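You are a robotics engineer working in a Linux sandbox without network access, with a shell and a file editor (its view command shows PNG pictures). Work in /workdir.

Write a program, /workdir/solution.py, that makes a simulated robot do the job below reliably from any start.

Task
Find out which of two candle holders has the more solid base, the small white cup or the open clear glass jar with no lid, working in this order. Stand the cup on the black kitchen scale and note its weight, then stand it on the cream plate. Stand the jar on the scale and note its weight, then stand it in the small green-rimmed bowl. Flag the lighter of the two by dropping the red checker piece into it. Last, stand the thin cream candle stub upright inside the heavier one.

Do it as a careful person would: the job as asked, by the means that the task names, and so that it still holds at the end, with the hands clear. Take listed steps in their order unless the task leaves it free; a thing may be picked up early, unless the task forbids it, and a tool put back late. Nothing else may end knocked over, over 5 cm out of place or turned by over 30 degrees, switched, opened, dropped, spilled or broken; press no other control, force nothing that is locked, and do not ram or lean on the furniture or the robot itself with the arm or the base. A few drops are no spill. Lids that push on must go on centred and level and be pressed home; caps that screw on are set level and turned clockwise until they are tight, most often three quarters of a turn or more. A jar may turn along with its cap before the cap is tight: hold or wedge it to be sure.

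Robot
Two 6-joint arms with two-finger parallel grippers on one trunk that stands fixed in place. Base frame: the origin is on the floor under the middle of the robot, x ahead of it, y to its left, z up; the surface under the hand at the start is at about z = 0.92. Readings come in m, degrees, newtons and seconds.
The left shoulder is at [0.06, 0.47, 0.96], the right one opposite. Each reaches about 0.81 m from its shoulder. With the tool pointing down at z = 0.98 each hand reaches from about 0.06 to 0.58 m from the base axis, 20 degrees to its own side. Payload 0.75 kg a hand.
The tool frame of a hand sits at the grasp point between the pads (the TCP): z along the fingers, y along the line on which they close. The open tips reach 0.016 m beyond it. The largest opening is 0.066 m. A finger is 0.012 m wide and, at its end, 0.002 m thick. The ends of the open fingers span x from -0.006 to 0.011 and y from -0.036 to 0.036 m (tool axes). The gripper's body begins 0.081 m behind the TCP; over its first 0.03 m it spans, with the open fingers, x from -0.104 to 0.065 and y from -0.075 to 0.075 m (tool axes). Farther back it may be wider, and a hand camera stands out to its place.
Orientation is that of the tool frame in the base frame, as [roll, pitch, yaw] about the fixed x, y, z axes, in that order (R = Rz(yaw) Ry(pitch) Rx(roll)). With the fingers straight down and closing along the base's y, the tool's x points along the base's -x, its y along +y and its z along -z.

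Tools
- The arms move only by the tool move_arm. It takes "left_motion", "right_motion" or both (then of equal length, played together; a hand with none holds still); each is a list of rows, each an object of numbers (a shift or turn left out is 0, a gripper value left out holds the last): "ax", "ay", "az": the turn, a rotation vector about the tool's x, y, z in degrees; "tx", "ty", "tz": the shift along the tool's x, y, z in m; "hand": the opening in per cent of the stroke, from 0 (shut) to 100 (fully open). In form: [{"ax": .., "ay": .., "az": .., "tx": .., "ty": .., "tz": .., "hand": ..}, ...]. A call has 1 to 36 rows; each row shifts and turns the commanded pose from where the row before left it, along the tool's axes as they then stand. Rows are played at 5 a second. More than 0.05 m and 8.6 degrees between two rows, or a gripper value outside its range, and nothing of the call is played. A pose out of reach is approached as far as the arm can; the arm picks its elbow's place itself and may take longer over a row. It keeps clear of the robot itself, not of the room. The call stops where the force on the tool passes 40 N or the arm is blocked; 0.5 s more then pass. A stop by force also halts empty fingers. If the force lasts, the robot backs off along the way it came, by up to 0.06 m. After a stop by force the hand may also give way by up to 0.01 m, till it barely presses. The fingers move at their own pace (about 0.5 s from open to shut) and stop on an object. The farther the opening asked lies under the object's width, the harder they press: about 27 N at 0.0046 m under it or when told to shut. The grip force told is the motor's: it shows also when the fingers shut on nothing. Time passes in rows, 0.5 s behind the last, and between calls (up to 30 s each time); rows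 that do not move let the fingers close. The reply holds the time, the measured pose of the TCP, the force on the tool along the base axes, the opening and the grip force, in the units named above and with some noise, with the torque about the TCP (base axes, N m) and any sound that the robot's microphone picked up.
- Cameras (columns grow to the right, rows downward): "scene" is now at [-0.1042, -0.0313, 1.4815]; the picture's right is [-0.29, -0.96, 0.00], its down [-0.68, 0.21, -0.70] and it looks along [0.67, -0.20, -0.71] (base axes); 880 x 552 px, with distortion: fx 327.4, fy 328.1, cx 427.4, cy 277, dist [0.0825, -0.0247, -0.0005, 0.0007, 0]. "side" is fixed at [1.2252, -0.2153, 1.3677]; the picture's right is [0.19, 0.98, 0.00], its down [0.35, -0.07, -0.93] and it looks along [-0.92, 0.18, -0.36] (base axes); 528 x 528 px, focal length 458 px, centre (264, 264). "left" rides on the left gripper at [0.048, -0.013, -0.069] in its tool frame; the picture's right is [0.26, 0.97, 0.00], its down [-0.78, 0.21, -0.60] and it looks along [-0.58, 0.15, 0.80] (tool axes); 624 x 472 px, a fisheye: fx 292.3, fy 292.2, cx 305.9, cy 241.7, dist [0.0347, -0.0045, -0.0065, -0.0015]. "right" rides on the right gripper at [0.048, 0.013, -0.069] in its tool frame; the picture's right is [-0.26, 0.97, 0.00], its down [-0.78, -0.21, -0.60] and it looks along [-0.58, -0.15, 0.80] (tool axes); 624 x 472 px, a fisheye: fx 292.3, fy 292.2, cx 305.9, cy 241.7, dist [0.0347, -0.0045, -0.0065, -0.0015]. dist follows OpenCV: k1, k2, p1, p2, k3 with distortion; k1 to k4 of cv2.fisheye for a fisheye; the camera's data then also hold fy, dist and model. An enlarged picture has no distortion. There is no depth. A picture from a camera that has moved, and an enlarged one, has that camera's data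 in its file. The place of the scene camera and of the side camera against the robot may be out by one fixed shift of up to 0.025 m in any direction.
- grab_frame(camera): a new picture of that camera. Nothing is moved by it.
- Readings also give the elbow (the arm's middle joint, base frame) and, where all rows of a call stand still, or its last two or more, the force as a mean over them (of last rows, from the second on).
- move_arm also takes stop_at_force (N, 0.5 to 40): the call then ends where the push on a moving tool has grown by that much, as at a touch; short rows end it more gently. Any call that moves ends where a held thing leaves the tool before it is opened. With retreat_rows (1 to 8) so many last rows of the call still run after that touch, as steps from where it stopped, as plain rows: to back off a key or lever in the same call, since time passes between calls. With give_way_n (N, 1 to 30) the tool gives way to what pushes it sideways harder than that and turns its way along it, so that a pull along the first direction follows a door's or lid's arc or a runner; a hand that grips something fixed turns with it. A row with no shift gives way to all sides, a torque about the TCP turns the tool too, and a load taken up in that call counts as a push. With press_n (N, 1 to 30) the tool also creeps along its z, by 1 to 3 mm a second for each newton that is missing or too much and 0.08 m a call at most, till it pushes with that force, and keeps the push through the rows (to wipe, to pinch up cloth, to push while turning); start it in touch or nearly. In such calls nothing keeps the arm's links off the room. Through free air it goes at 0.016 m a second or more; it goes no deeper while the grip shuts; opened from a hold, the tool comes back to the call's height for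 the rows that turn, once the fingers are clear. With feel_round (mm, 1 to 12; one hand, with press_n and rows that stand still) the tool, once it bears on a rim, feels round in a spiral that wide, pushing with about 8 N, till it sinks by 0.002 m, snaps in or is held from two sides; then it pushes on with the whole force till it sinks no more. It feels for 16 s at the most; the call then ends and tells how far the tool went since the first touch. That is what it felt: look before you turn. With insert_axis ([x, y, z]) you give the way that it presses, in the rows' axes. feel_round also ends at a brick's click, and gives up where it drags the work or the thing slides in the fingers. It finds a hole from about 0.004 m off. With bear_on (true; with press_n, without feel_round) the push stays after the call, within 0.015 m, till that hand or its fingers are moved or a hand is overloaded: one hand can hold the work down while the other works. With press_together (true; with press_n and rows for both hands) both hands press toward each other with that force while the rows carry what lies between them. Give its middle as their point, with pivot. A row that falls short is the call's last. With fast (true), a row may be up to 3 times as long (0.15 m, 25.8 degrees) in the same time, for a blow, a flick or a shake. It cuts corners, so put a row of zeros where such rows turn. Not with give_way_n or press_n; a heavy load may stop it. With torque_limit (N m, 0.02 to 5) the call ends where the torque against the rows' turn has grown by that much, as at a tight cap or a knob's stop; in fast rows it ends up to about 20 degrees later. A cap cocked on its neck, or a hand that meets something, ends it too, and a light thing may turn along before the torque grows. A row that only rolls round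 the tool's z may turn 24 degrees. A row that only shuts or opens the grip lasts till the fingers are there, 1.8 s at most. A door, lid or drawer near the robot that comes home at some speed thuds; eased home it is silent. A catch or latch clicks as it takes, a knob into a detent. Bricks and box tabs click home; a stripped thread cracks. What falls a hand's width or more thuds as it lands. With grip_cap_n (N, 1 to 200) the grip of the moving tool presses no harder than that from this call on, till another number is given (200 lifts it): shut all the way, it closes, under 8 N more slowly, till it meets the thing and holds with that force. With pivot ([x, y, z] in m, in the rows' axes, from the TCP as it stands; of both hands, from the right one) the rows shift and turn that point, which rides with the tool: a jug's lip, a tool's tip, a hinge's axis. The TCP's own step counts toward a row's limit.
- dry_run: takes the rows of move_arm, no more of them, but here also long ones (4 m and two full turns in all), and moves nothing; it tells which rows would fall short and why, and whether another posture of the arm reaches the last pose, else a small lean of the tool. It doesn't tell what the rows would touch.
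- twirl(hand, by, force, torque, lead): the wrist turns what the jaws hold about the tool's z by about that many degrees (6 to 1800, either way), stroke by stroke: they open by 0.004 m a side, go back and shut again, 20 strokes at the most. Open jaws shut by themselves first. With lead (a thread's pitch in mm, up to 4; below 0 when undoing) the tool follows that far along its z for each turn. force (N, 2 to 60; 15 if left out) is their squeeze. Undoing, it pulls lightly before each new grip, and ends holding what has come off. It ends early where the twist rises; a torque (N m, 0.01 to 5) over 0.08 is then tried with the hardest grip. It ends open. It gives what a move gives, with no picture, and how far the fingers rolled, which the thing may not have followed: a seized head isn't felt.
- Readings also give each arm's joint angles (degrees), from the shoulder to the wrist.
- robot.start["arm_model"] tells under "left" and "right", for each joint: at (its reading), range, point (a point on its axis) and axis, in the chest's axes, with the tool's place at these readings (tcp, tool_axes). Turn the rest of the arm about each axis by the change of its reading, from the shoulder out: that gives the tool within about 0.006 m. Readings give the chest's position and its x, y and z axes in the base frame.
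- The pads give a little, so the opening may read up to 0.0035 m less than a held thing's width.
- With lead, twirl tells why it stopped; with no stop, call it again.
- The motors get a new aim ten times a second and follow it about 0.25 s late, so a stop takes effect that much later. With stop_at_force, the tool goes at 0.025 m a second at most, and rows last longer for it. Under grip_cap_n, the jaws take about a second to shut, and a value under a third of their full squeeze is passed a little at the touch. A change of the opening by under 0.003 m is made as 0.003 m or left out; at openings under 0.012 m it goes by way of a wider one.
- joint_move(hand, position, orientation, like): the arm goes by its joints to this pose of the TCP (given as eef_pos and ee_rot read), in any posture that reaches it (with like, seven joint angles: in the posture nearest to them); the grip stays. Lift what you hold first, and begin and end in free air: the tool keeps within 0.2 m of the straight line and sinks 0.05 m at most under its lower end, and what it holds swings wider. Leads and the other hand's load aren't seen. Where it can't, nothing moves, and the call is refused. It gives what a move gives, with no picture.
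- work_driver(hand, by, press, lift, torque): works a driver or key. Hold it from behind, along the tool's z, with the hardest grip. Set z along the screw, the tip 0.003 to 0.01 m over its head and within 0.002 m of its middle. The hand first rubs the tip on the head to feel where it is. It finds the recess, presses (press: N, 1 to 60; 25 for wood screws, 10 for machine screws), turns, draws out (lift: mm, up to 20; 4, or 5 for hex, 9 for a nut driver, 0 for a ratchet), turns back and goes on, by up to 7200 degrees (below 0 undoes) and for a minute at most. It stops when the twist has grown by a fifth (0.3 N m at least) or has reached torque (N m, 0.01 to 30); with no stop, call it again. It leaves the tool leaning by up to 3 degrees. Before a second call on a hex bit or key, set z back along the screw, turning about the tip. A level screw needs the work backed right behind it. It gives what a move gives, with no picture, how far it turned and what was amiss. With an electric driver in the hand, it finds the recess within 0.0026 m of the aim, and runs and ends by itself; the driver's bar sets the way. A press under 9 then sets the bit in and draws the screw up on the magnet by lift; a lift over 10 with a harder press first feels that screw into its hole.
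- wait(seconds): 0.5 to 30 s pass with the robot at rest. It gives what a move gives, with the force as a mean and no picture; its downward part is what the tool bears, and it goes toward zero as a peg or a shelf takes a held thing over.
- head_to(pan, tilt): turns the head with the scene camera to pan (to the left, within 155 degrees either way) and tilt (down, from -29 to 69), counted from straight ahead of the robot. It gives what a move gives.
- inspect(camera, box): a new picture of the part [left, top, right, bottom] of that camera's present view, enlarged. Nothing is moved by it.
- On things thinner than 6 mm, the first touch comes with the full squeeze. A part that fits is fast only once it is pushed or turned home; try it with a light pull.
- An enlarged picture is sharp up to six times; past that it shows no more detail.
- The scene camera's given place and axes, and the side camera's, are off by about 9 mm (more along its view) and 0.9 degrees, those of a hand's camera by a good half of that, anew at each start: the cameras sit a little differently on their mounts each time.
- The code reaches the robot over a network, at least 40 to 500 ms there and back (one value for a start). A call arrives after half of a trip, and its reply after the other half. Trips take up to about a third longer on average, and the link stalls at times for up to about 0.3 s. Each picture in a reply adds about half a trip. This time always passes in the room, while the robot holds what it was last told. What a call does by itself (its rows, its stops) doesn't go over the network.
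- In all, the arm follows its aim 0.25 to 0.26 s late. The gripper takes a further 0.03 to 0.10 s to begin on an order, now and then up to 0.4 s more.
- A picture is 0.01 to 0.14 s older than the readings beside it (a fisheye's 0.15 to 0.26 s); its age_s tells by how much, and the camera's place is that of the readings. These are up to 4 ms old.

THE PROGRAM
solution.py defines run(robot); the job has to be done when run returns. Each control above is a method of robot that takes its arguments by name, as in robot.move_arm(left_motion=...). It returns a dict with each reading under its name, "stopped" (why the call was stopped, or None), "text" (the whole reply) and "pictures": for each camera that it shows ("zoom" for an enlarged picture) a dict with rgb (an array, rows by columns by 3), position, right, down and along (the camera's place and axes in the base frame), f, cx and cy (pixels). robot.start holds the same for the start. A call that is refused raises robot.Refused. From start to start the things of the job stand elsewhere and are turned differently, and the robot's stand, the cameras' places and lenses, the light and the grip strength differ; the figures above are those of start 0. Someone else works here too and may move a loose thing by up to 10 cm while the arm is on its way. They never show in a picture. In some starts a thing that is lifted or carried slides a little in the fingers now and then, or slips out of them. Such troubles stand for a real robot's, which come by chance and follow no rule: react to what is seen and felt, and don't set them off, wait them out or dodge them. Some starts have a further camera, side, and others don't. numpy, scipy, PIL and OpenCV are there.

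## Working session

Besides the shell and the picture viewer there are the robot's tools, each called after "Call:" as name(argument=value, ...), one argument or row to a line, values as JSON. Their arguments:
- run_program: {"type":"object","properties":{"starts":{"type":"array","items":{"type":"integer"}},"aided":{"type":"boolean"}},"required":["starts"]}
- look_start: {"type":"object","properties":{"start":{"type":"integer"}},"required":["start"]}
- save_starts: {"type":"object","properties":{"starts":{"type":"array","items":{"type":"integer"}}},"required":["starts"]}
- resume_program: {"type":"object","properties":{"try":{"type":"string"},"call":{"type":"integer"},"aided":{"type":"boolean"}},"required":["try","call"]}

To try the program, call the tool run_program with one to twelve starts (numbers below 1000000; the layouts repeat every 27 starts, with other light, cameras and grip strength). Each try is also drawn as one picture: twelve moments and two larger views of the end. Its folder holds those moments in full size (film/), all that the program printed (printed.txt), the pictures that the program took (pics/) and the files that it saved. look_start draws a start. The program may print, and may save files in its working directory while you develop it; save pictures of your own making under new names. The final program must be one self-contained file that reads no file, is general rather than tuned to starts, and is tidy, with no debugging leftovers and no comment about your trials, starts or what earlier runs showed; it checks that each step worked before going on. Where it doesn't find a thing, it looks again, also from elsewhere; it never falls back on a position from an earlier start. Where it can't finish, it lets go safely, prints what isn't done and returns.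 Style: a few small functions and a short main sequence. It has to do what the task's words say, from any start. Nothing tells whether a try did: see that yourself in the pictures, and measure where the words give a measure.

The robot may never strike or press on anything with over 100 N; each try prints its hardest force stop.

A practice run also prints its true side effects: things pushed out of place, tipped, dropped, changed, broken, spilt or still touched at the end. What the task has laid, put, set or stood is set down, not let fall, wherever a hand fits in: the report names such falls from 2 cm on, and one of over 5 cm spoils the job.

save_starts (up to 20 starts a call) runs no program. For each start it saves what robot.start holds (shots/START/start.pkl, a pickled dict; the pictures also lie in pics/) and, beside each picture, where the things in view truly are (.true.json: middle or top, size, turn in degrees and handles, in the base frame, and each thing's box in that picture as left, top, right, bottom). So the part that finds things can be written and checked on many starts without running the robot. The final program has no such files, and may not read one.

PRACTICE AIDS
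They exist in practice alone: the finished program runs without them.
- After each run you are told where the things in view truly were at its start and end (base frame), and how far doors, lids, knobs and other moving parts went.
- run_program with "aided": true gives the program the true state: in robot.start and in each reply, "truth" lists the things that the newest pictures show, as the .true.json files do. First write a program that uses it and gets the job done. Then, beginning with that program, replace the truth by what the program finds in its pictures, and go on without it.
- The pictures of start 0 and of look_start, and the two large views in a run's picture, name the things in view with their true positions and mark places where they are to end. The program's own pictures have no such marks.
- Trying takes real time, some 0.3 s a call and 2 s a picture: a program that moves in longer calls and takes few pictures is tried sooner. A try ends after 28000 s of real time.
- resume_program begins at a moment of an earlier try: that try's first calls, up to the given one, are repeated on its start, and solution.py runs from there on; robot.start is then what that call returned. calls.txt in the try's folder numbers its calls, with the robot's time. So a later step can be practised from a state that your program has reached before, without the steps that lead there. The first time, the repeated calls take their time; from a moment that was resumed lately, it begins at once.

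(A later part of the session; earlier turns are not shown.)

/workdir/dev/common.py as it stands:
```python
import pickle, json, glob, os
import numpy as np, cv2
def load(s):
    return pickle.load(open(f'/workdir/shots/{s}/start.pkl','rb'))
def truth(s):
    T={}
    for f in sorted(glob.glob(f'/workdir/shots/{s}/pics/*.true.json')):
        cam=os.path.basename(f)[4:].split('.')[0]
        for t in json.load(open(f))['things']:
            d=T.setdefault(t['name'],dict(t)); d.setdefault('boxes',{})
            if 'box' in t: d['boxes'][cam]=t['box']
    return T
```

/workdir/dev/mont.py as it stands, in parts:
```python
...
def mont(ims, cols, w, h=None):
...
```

View /workdir/view/a.png

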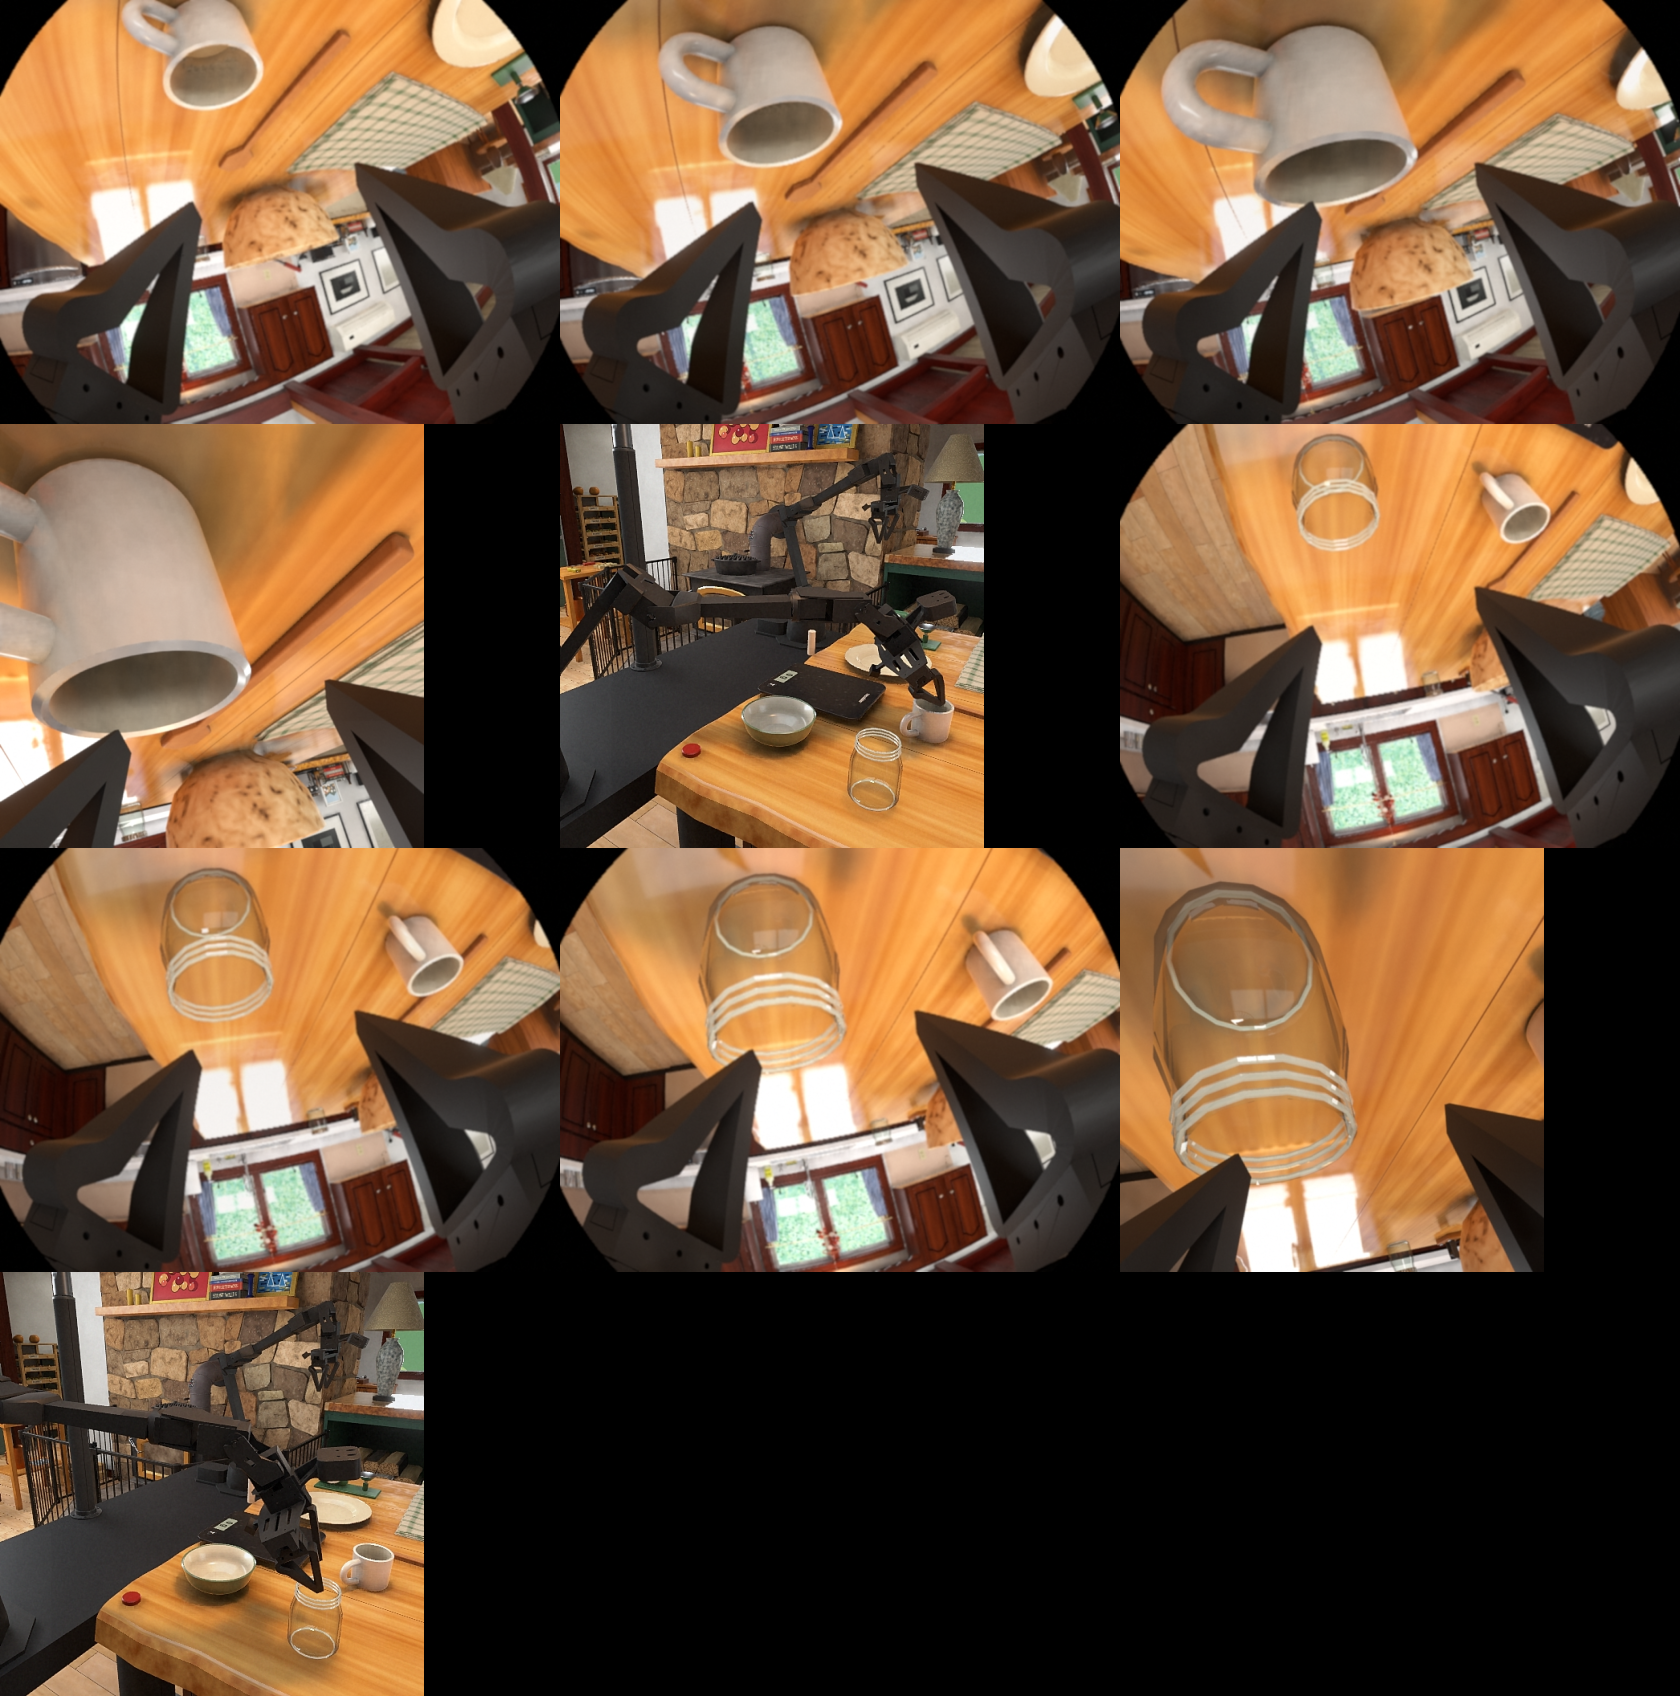

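```bash
cd /workdir; cat > solution.py <<'E'
import numpy as np, time, pickle, cv2
from scipy.spatial.transform import Rotation as Rot
SH={'left':np.array([0.06,0.47,0.96]),'right':np.array([0.06,-0.47,0.96])}
L=(0.3059,0.3,0.1997)
def orient(yaw,tilt):
    return Rot.from_euler('ZY',[yaw,np.pi-tilt])
class Arm:
    def __init__(s,robot,side): s.robot=robot; s.side=side; s.S=SH[side]; s.take(robot.start)
    def fk(s,q):
        a=Rot.from_euler('ZY',q[:2]); b=Rot.from_euler('ZY',[q[0],q[1]+q[2]]); R=b*Rot.from_euler('ZYZ',q[3:])
        return s.S+a.apply([0,0,L[0]])+b.apply([0,0,L[1]])+R.apply([0,0,L[2]]),R
    def ik(s,p,R):
        w=p-R.apply([0,0,L[2]])-s.S
        e=np.arccos(np.clip((w@w-L[0]**2-L[1]**2)/(2*L[0]*L[1]),-1,1))
        sh=np.arctan2(np.hypot(*w[:2]),w[2])-np.arctan2(L[1]*np.sin(e),L[0]+L[1]*np.cos(e))
        y=np.arctan2(w[1],w[0])
        return np.r_[y,sh,e,(Rot.from_euler('ZY',[y,sh+e]).inv()*R).as_euler('ZYZ')]
    def take(s,r):
        s.r=r; s.p=np.array(r[s.side+'_eef_pos']); s.R=Rot.from_euler('xyz',r[s.side+'_ee_rot'],degrees=True); return r
    def play(s,rows,**k): return s.take(s.robot.move_arm(**{s.side+'_motion':rows},**k))
    def cmd(s,p,R,step=0.03,still=1):
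        d=p-s.cp; w=(s.cR.inv()*R).as_rotvec()
        n=int(max(1,np.ceil(np.linalg.norm(d)/step),np.ceil(np.degrees(np.linalg.norm(w))/6)))
        rows=[];Q=s.cR
        for i in range(n):
            t=Q.inv().apply(d/n); a=np.degrees(w/n)
            rows.append(dict(zip(('tx','ty','tz','ax','ay','az'),map(float,[*t,*a])))); Q=Q*Rot.from_rotvec(w/n)
        s.cp,s.cR=p,R
        return s.play(rows+[{'tx':0}]*still)
def run(robot):
    rng=np.random.default_rng(0); out={}
    for side,sg in (('right',1),('left',-1)):
        a=Arm(robot,side); log=[]
        a.cp=a.S+[0.35*np.cos(0.4),sg*0.35*np.sin(0.4),0.17]; a.cR=orient(sg*0.4,0.3)
        a.take(robot.joint_move(hand=side,position=list(map(float,a.cp)),orientation=list(map(float,a.cR.as_euler('xyz',degrees=True)))))
        def rec(): log.append(np.r_[a.ik(a.cp,a.cR),a.ik(a.p,a.R),a.r[side+'_force'],a.r[side+'_wrist_torque'],a.p-a.cp])
        rec()
        for r,t in ((0.4,0.2),(0.55,0.5),(0.68,0.85),(0.5,0.8)):
            y=sg*rng.uniform(0.3,0.8)
            a.cmd(a.S+[r*np.cos(y),r*np.sin(y),0.15],orient(y,t)); rec()
            q0=a.ik(a.cp,a.cR)
            for i in range(8):
                a.cmd(*a.fk(q0+np.radians(rng.choice([-1,1],6)*rng.uniform(1,2.2,6)))); rec()
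            a.take(robot.wait(seconds=2)); rec()
        a.cmd(a.S+[0.25,0,0.22],orient(0,0))
        out[side]=np.array(log)
    pickle.dump(out,open('arm.pkl','wb'))
E
```

```text
(no output)
```

Call:
run_program(
  starts=[3,8,11],
  aided=true,
)

```text
start 3: the program ran to its end; ended at 117 s after 84 calls; force stops 0; side effects: none; picture: runs/012_start3/film.png
truly, at the start (base frame, m): espresso cup middle [0.58, -0.063, 0.949], turned -120.0 degrees; kitchen scale pan top [0.388, -0.02, 0.938], turned -90.0 degrees; side plate middle [0.43, 0.2, 0.932], turned -82.0 degrees; mason jar middle [0.564, -0.247, 0.964], turned 78.0 degrees; pudding basin middle [0.38, -0.198, 0.943], turned 26.0 degrees; checker middle [0.293, -0.315, 0.924], turned -150.0 degrees; candle stub middle [0.245, 0.163, 0.952], turned 67.0 degrees; egg scale middle [0.42, 0.4, 0.962], turned 0.0 degrees; egg scale pan middle [0.468, 0.4, 0.967], slid to 0.0001 (shut 0.0, open 0.006); kitchen scale tare button middle [0.284, -0.075, 0.939], slid to -0.0 (shut 0.0, open 0.002); kitchen scale middle [0.37, -0.02, 0.929], turned -90.0 degrees
truly, at the end (base frame, m): espresso cup middle [0.58, -0.063, 0.949], turned -120.0 degrees; kitchen scale pan top [0.388, -0.02, 0.938], turned -90.0 degrees; side plate middle [0.43, 0.2, 0.932], turned -82.0 degrees; mason jar middle [0.564, -0.247, 0.964], turned 78.0 degrees; pudding basin middle [0.38, -0.198, 0.943], turned 26.0 degrees; checker middle [0.293, -0.315, 0.924], turned -150.0 degrees; candle stub middle [0.245, 0.163, 0.952], turned 67.0 degrees; egg scale middle [0.42, 0.4, 0.962], turned 0.0 degrees; egg scale pan middle [0.468, 0.4, 0.967], slid to 0.0001 (shut 0.0, open 0.006)
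truly, parts that move: egg scale pan slides from 0 (shut) to 6 (open) mm: 0.1 at the start, 0.1 to 0.1 on the way, 0.1 at the end; kitchen scale tare button slides from 0 (shut) to 2 (open) mm: -0 at the start, -0 to -0 on the way, -0 at the end

start 8: the program ran to its end; ended at 138 s after 84 calls; force stops 1, the hardest at 40 N; side effects: none; picture: runs/012_start8/film.png
truly, at the start (base frame, m): espresso cup middle [0.549, 0.02, 0.949], turned 0.0 degrees; kitchen scale pan top [0.388, -0.02, 0.938], turned -90.0 degrees; side plate middle [0.461, 0.23, 0.932], turned 176.0 degrees; mason jar middle [0.601, -0.15, 0.964], turned 106.0 degrees; pudding basin middle [0.423, -0.309, 0.943], turned 119.0 degrees; checker middle [0.287, -0.192, 0.924], turned 140.0 degrees; candle stub middle [0.254, 0.288, 0.952], turned -2.0 degrees; egg scale middle [0.42, 0.4, 0.962], turned 0.0 degrees; egg scale pan middle [0.468, 0.4, 0.967], slid to 0.0001 (shut 0.0, open 0.006)
truly, at the end (base frame, m): espresso cup middle [0.549, 0.02, 0.949], turned 0.0 degrees; kitchen scale pan top [0.388, -0.02, 0.938], turned -90.0 degrees; side plate middle [0.461, 0.23, 0.932], turned 176.0 degrees; mason jar middle [0.601, -0.15, 0.964], turned 106.0 degrees; pudding basin middle [0.423, -0.309, 0.943], turned 119.0 degrees; checker middle [0.287, -0.192, 0.924], turned 140.0 degrees; candle stub middle [0.254, 0.288, 0.952], turned -2.0 degrees; egg scale middle [0.42, 0.4, 0.962], turned 0.0 degrees; egg scale pan middle [0.468, 0.4, 0.967], slid to 0.0001 (shut 0.0, open 0.006)
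truly, parts that move: egg scale pan slides from 0 (shut) to 6 (open) mm: 0.1 at the start, 0.1 to 0.1 on the way, 0.1 at the end; kitchen scale tare button slides from 0 (shut) to 2 (open) mm: -0 at the start, -0 to -0 on the way, -0 at the end; island drawer slides from 0 (shut) to 410 (open) mm: 0 at the start, 0 to 0 on the way, 0 at the end; island child lock turns from 0 (shut) to 90 (open) degrees: -0 at the start, -0 to -0 on the way, -0 at the end

start 11: the program ran to its end; ended at 115 s after 84 calls; force stops 3, the hardest at 40 N; side effects: none; picture: runs/012_start11/film.png
truly, at the start (base frame, m): espresso cup middle [0.599, -0.13, 0.949], turned 0.0 degrees; kitchen scale pan top [0.438, -0.17, 0.938], turned -90.0 degrees; side plate middle [0.49, 0.05, 0.932], turned -92.0 degrees; mason jar middle [0.593, -0.226, 0.964], turned -55.0 degrees; pudding basin middle [0.504, -0.474, 0.943], turned 92.0 degrees; checker middle [0.321, -0.293, 0.924], turned 38.0 degrees; candle stub middle [0.358, 0.103, 0.952], turned -129.0 degrees; kitchen scale tare button middle [0.334, -0.225, 0.939], slid to -0.0 (shut 0.0, open 0.002); kitchen scale middle [0.42, -0.17, 0.929], turned -90.0 degrees; egg scale middle [0.47, 0.25, 0.962], turned 0.0 degrees; egg scale pan middle [0.518, 0.25, 0.967], slid to 0.0001 (shut 0.0, open 0.006)
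truly, at the end (base frame, m): espresso cup middle [0.599, -0.13, 0.949], turned 0.0 degrees; kitchen scale pan top [0.438, -0.17, 0.938], turned -90.0 degrees; side plate middle [0.49, 0.05, 0.932], turned -92.0 degrees; mason jar middle [0.593, -0.226, 0.964], turned -55.0 degrees; pudding basin middle [0.504, -0.474, 0.943], turned 92.0 degrees; checker middle [0.321, -0.293, 0.924], turned 38.0 degrees; candle stub middle [0.358, 0.103, 0.952], turned -129.0 degrees; egg scale middle [0.47, 0.25, 0.962], turned 0.0 degrees; kitchen scale tare button middle [0.334, -0.225, 0.939], slid to -0.0 (shut 0.0, open 0.002); egg scale pan middle [0.518, 0.25, 0.967], slid to 0.0001 (shut 0.0, open 0.006); kitchen scale middle [0.42, -0.17, 0.929], turned -90.0 degrees
truly, parts that move: kitchen scale tare button slides from 0 (shut) to 2 (open) mm: -0 at the start, -0 to -0 on the way, -0 at the end; egg scale pan slides from 0 (shut) to 6 (open) mm: 0.1 at the start, 0.1 to 0.1 on the way, 0.1 at the end
```

```bash
cd /workdir; ls runs/012_start3; python3 - <<'E'
import pickle,numpy as np,glob
np.set_printoptions(precision=2,suppress=True,linewidth=200)
for s in (3,8,11):
    o=pickle.load(open(glob.glob(f'runs/012_start{s}/**/arm.pkl',recursive=True)[0],'rb'))
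    for side,L in o.items():
        e=np.degrees(L[:,:6]-L[:,6:12]); dq=np.degrees(np.diff(L[:,6:12],axis=0,prepend=L[:1,6:12]))
        print(s,side)
        for b in range(4):
            sl=slice(2+10*b,10+10*b); E=e[sl]; D=dq[sl]
            up=np.array([np.mean(E[D[:,j]>0.3,j]) if (D[:,j]>0.3).any() else np.nan for j in range(6)]); dn=np.array([np.mean(E[D[:,j]<-0.3,j]) if (D[:,j]<-0.3).any() else np.nan for j in range(6)])
            print('  mid',(up+dn)/2,'half',(up-dn)/2,'Fmax',np.linalg.norm(L[sl,12:15],axis=1).max().round(1),'elbow',np.degrees(L[sl,2]).min().round(0),'creep',dq[10+10*b])
o=pickle.load(open(glob.glob(f'runs/012_start3/**/arm.pkl',recursive=True)[0],'rb'));L=o['right']
e=np.degrees(L[:,:6]-L[:,6:12]); dq=np.degrees(np.diff(L[:,6:12],axis=0,prepend=L[:1,6:12]))
for i in range(11,31): print(dq[i],e[i],L[i,12:15],L[i,18:]*1000)
E
```

```text
arm.pkl
calls.txt
film
film.png
pics
printed.txt
solution.py
3 right
  mid [ 0.04 -1.02 -0.39  0.12  0.02  0.11] half [0.09 0.81 0.39 0.15 0.2  0.19] Fmax 17.5 elbow 67.0 creep [-0.01 -0.02 -0.11  0.1   0.13 -0.01]
  mid [-0.06 -1.41 -0.52  0.13 -0.16  0.05] half [0.14 1.04 0.07 0.17 0.23 0.17] Fmax 23.6 elbow 43.0 creep [ 0.04  0.01  0.14 -0.02 -0.06  0.04]
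  mid [-0.03 -2.01  0.12  0.13 -0.55 -0.02] half [ 0.16  0.72 -0.17  0.19  0.61  0.2 ] Fmax 31.7 elbow 14.0 creep [-0.08 -0.05  0.28  0.02 -0.04 -0.14]
  mid [-0.06 -1.15 -0.26  0.29 -0.39 -0.33] half [0.14 0.86 0.23 0.13 0.34 0.14] Fmax 15.9 elbow 79.0 creep [-0.01 -0.08  0.1   0.01 -0.02 -0.01]
3 left
  mid [ 0.01 -0.89 -0.56  0.02 -0.   -0.06] half [0.09 0.89 0.48 0.18 0.25 0.22] Fmax 18.7 elbow 67.0 creep [ 0.01  0.09 -0.12  0.02 -0.16 -0.1 ]
  mid [ 0.06 -1.43 -0.15 -0.06 -0.31  0.01] half [ 0.12  0.93  0.41  0.23  0.13 -0.  ] Fmax 25.0 elbow 44.0 creep [-0.04  0.08 -0.29  0.02  0.11 -0.05]
  mid [-0.08 -1.41 -0.45  0.1  -0.16 -0.07] half [ 0.09  0.22 -0.13 -0.01  0.01  0.11] Fmax 30.6 elbow 14.0 creep [-0.05 -0.19  0.35  0.12 -0.26 -0.15]
  mid [ 0.03 -1.01 -0.59 -0.01 -0.09 -0.01] half [0.1  0.94 0.38 0.28 0.06 0.2 ] Fmax 14.2 elbow 80.0 creep [ 0.01 -0.05 -0.15  0.55  0.01 -0.67]
8 right
  mid [ 0.02 -1.09 -0.26 -0.08 -0.14  0.01] half [0.18 1.04 0.4  0.15 0.34 0.11] Fmax 21.1 elbow 67.0 creep [ 0.03 -0.03 -0.12 -0.    0.15  0.03]
  mid [-0.07 -1.5  -0.33 -0.05 -0.25 -0.15] half [0.17 1.21 0.37 0.21 0.08 0.15] Fmax 27.7 elbow 43.0 creep [ 0.05  0.11 -0.07 -0.03  0.16  0.06]
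  mid [-0.04 -2.75  0.22 -0.17 -0.89 -0.07] half [ 0.13  1.52 -0.57  0.05  0.54  0.01] Fmax 38.1 elbow 14.0 creep [-0.01 -0.02  0.03  0.01 -0.02 -0.01]
  mid [ 0.7  -3.91 -0.01 -2.63 -0.92  1.29] half [ 0.23  1.14  0.46 -0.13  0.17  0.1 ] Fmax 18.5 elbow 79.0 creep [-0.1  -0.08 -0.1   0.09  0.09 -0.14]
8 left
  mid [-0.07 -1.13 -0.36  0.13 -0.07 -0.14] half [0.11 0.94 0.38 0.18 0.22 0.24] Fmax 18.8 elbow 67.0 creep [ 0.03  0.02 -0.08  0.01 -0.05 -0.07]
  mid [ 0.02 -1.49 -0.46  0.04 -0.01  0.05] half [0.1  1.15 0.44 0.11 0.16 0.22] Fmax 24.8 elbow 44.0 creep [-0.   -0.07 -0.02 -0.   -0.11  0.  ]
  mid [ 0.05 -0.82 -0.91 -0.06 -0.11  0.02] half [ 0.13  0.56 -0.11  0.08 -0.16  0.29] Fmax 31.7 elbow 14.0 creep [-0.06 -0.09  0.12  0.13 -0.13 -0.16]
  mid [ 0.04 -1.01 -0.41  0.   -0.34  0.02] half [0.07 1.05 0.33 0.02 0.02 0.19] Fmax 13.7 elbow 80.0 creep [ 0.05 -0.18 -0.02  0.06 -0.1  -0.08]
11 right
  mid [-0.12 -1.05 -0.33  0.07 -0.09 -0.06] half [0.15 1.03 0.5  0.13 0.25 0.17] Fmax 22.4 elbow 67.0 creep [-0.03 -0.02  0.04  0.12  0.09 -0.12]
  mid [-0.05 -1.5  -0.29  0.05 -0.27 -0.11] half [0.15 1.3  0.34 0.07 0.18 0.04] Fmax 22.6 elbow 43.0 creep [ 0.04  0.05  0.06 -0.02 -0.02  0.04]
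  mid [-0.44 -0.53 -2.11  2.74 -1.09  0.05] half [ 0.56  0.56 -1.08  1.39  0.3   0.04] Fmax 38.4 elbow 14.0 creep [ 0.06 -0.02 -0.17  0.08 -0.01  0.03]
  mid [-2.18 -2.89  0.81  0.86 -4.24 -1.27] half [ 0.15  1.21 -0.03  0.25  0.3   0.18] Fmax 18.0 elbow 79.0 creep [-0.01 -0.09  0.02  0.   -0.03 -0.02]
11 left
  mid [-0.14 -1.02 -0.42  0.   -0.03 -0.14] half [0.11 0.98 0.4  0.14 0.21 0.26] Fmax 21.5 elbow 67.0 creep [ 0.06  0.07 -0.21 -0.01  0.04  0.06]
  mid [ 0.06 -1.12 -0.78 -0.09 -0.09  0.05] half [0.17 1.   0.5  0.06 0.27 0.08] Fmax 27.8 elbow 44.0 creep [-0.03  0.08 -0.2   0.01  0.03 -0.03]
  mid [-0.05 -1.15 -1.42  0.09  0.45 -0.07] half [ 0.2   0.6   0.25  0.26 -0.    0.24] Fmax 28.1 elbow 14.0 creep [-0.04  0.   -0.37  0.05  0.16 -0.05]
  mid [ 0.08 -1.03 -0.76 -0.12 -0.09  0.01] half [ 0.22  0.88  0.31  0.18  0.32 -0.03] Fmax 15.8 elbow 80.0 creep [-0.01 -0.07 -0.14  0.01  0.02 -0.01]
[  6.69  19.95 -23.76  -1.33 -15.52   1.36] [ 0.19 -0.07 -1.23 -0.04 -0.15 -0.12] [-12.7 -12.8  -7.3] [-0.75 -3.14 -9.2 ]
[-1.85 -0.03 -2.25 -1.91  1.61  1.31] [-0.15 -2.18 -0.52 -0.04 -0.17  0.2 ] [ 2.4  3.4 -3.3] [  2.58   4.51 -24.57]
[ 0.12  2.38  0.27 -0.16 -3.74  0.52] [ 0.07 -0.31 -0.38  0.16 -0.14  0.21] [-2.7 -2.4  3. ] [ 0.49 -1.19 -5.86]
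[ 4.02 -1.12 -0.56  3.67  0.04 -0.02] [ 0.05 -2.49 -0.85  0.43 -0.05 -0.36] [ 1.9  1.1 -6.1] [  5.26   2.76 -30.32]
[-3.1  -0.65  3.3   0.19  0.44  0.12] [-0.31 -2.3  -0.45  0.28  0.44 -0.17] [16.2 15.7  6.8] [  3.13   5.79 -24.43]
[-0.07  1.69  0.06 -3.9   2.41  0.1 ] [ 0.06 -0.44 -0.42 -0.05  0.16 -0.14] [-10.2 -10.5  -6.7] [ 0.56 -0.02 -6.76]
[ 3.21 -1.5  -0.34  0.5  -2.35 -3.22] [ 0.03 -2.52 -0.38  0.28 -0.63 -0.21] [ 6.1  5.1 -1.4] [  3.47   1.93 -27.93]
[-3.66 -0.33  0.1   0.1   3.1   2.8 ] [-0.14 -2.49 -0.12  0.13 -0.17  0.24] [ 4.2  4.1 -4.7] [  3.4    4.33 -24.52]
[ 3.04  1.56  0.26  2.47 -0.03 -3.78] [ 0.15 -0.37 -0.03  0.18 -0.15 -0.04] [2.8 2.7 5.2] [ 1.64 -1.29 -3.93]
[ 0.04  0.01  0.14 -0.02 -0.06  0.04] [ 0.12 -0.39 -0.17  0.2  -0.09 -0.08] [1.5 0.8 4.9] [ 1.34 -1.19 -4.93]
[-27.61  20.93 -31.64  -0.81 -13.81   1.71] [-0.05 -0.66 -0.4  -0.16 -0.35  0.3 ] [-25.3  -7.8  -8.8] [  0.25   1.21 -11.7 ]
[ 0.73  1.34  0.51 -1.71  0.97  1.79] [ 0.23 -0.56  0.18 -0.24  0.01  0.35] [-2.2 -2.   1.6] [ 1.93 -1.46 -5.24]
[ 0.22  0.8  -0.63 -0.29 -1.95  0.45] [ 0.08 -1.34  1.24  0.24 -1.54 -0.01] [ 0.9 -0.3  3.6] [  0.78  -1.56 -10.56]
[-2.85 -1.84  1.76 -0.53  1.49 -0.16] [-0.21 -2.57 -0.62  0.16  0.53 -0.57] [29.6  9.   6.8] [  6.18   3.86 -33.56]
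[-0.14  1.97 -3.94  4.01 -1.36 -0.3 ] [-0.16 -0.81  0.01  0.38 -0.79 -0.31] [-25.1  -6.1  -8.9] [ -0.1    0.78 -11.75]
[ 0.42 -0.    0.42  0.09  1.9  -3.02] [ 0.1  -0.83 -0.19 -0.05 -0.16 -0.1 ] [-13.7  -4.8  -5.3] [  1.58  -0.57 -11.66]
[ 3.2   0.55  0.18 -3.82  0.47  2.71] [ 0.06 -2.46 -0.62 -0.11 -0.16  0.2 ] [-3.7 -1.8 -8. ] [  4.66   1.32 -34.28]
[ 0.11 -2.29 -0.46  2.9   0.23 -2.8 ] [-0.05 -2.9  -0.39  0.25 -0.5  -0.27] [ 8.8  2.3 -3.1] [  6.64   2.22 -38.4 ]
[-3.43 -0.19  2.84 -2.84  0.01 -0.25] [-0.18 -2.09  0.4  -0.05 -0.54 -0.22] [19.9  6.3  6.5] [  3.17   3.29 -22.95]
[-0.08 -0.05  0.28  0.02 -0.04 -0.14] [-0.1  -2.04  0.12 -0.06 -0.5  -0.08] [16.8  5.5  5.7] [  3.17   2.39 -24.35]
```

```bash
cd /workdir
python3 - <<'E'
import sys; sys.path.insert(0,'dev')
from common import *; from mont import mont
ims=[]
for s in (1,2,7,12):
    d=load(s)
    im=d['pictures']['right']['rgb'][150:472,60:624,::-1]
    ims.append((255*(im/255.)**0.6).astype(np.uint8))
cv2.imwrite('view/a.png',mont(ims,2,846,483))
E
```

```text
(no output)
```

View /workdir/view/a.png

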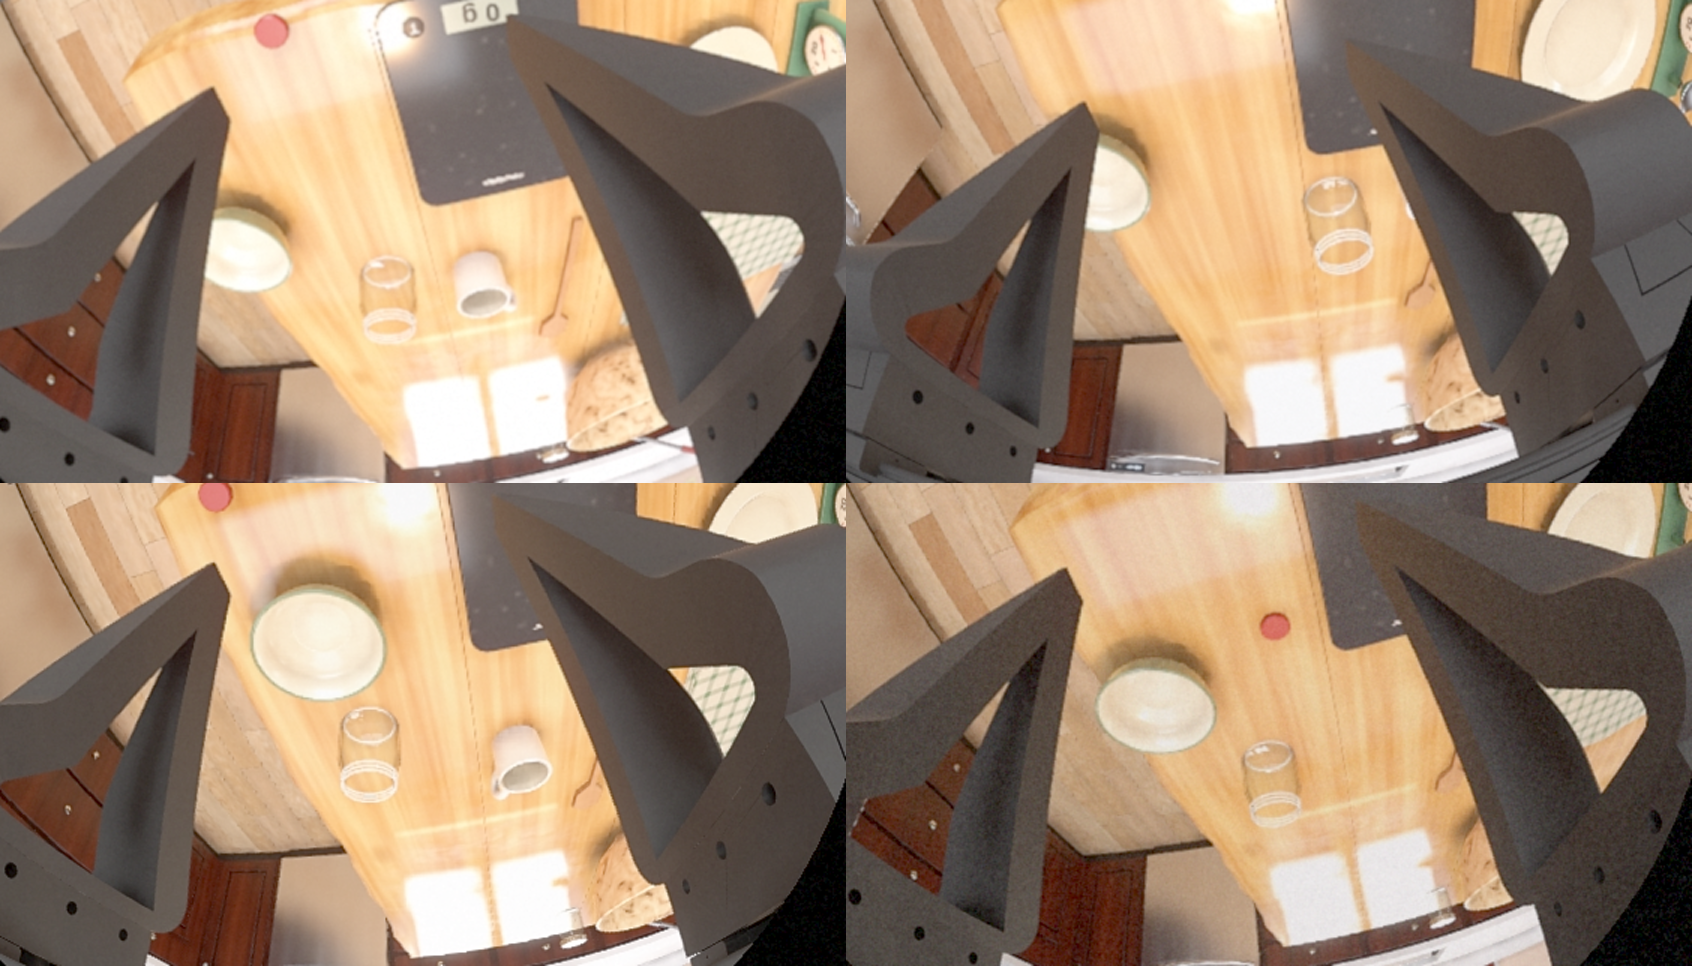

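```bash
cd /workdir; cat > dev/geo.py <<'E'
import json, numpy as np, cv2
from scipy.spatial.transform import Rotation as Rot
from scipy import ndimage
def loadpic(f):
    f=f.rsplit('.',1)[0] if f.endswith(('.png','.json')) else f
    p=json.load(open(f+'.json')); p={k:(np.array(v) if isinstance(v,list) else v) for k,v in p.items()}
    p['rgb']=cv2.imread(f+'.png')[...,::-1].copy(); return p
def project(p,P):
    X=(P-p['position'])@np.array([p['right'],p['down'],p['along']]).T
    x,y,z=X[...,0],X[...,1],X[...,2]; r=np.hypot(x,y)+1e-9
    if p.get('model')=='fisheye':
        t=np.arctan2(r,z); k=p['dist']; g=t*(1+t*t*(k[0]+t*t*(k[1]+t*t*(k[2]+t*t*k[3]))))/r
    elif p.get('model')=='radial':
        t=r/z; k=p['dist']; g=(1+t*t*(k[0]+t*t*k[1]))/z
    else: g=1/z
    return np.stack([p['cx']+p['f']*x*g,p['cy']+p.get('fy',p['f'])*y*g],-1)
def ring(r,h,n=90):
    a=np.linspace(0,2*np.pi,n,endpoint=False); return np.stack([r*np.cos(a),r*np.sin(a),h+0*a],-1)
def draw(im,uv,c=(255,0,0),s=1):
    for u,v in uv.reshape(-1,2): cv2.circle(im,(int((u+.5)*s*16-8),int((v+.5)*s*16-8)),10,c,-1,cv2.LINE_AA,4)
E
python3 - <<'E'
import sys; sys.path.insert(0,'dev')
from geo import *; from mont import mont
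# vertical-plane rectification through the object's axis, 6 px per mm, with a mm grid
ims=[]
for f,c,w,h in (('014',[0.564,-0.247,0.92],0.05,0.11),('012',[0.58975,-0.0461,0.92],0.05,0.11),('017',[0.245,0.163,0.92],0.05,0.11)):
    p=loadpic(f'runs/004_start3/pics/{f}_zoom'); c=np.array(c); d=c-p['position']; s=np.cross(d,[0,0,1]); s/=np.linalg.norm(s)
    X,Z=np.meshgrid(np.arange(-w,w,1/6000),np.arange(h+0.01,-0.03,-1/6000))
    uv=project(p,c+X[...,None]*s+Z[...,None]*np.array([0,0,1.])).astype(np.float32)
    im=cv2.remap(p['rgb'][...,::-1],uv,None,cv2.INTER_CUBIC)
    im[::60,::3]=0; im[::3,::60]=0; ims.append(im)
cv2.imwrite('view/a.png',np.hstack(ims))
E
```

```text
(no output)
```

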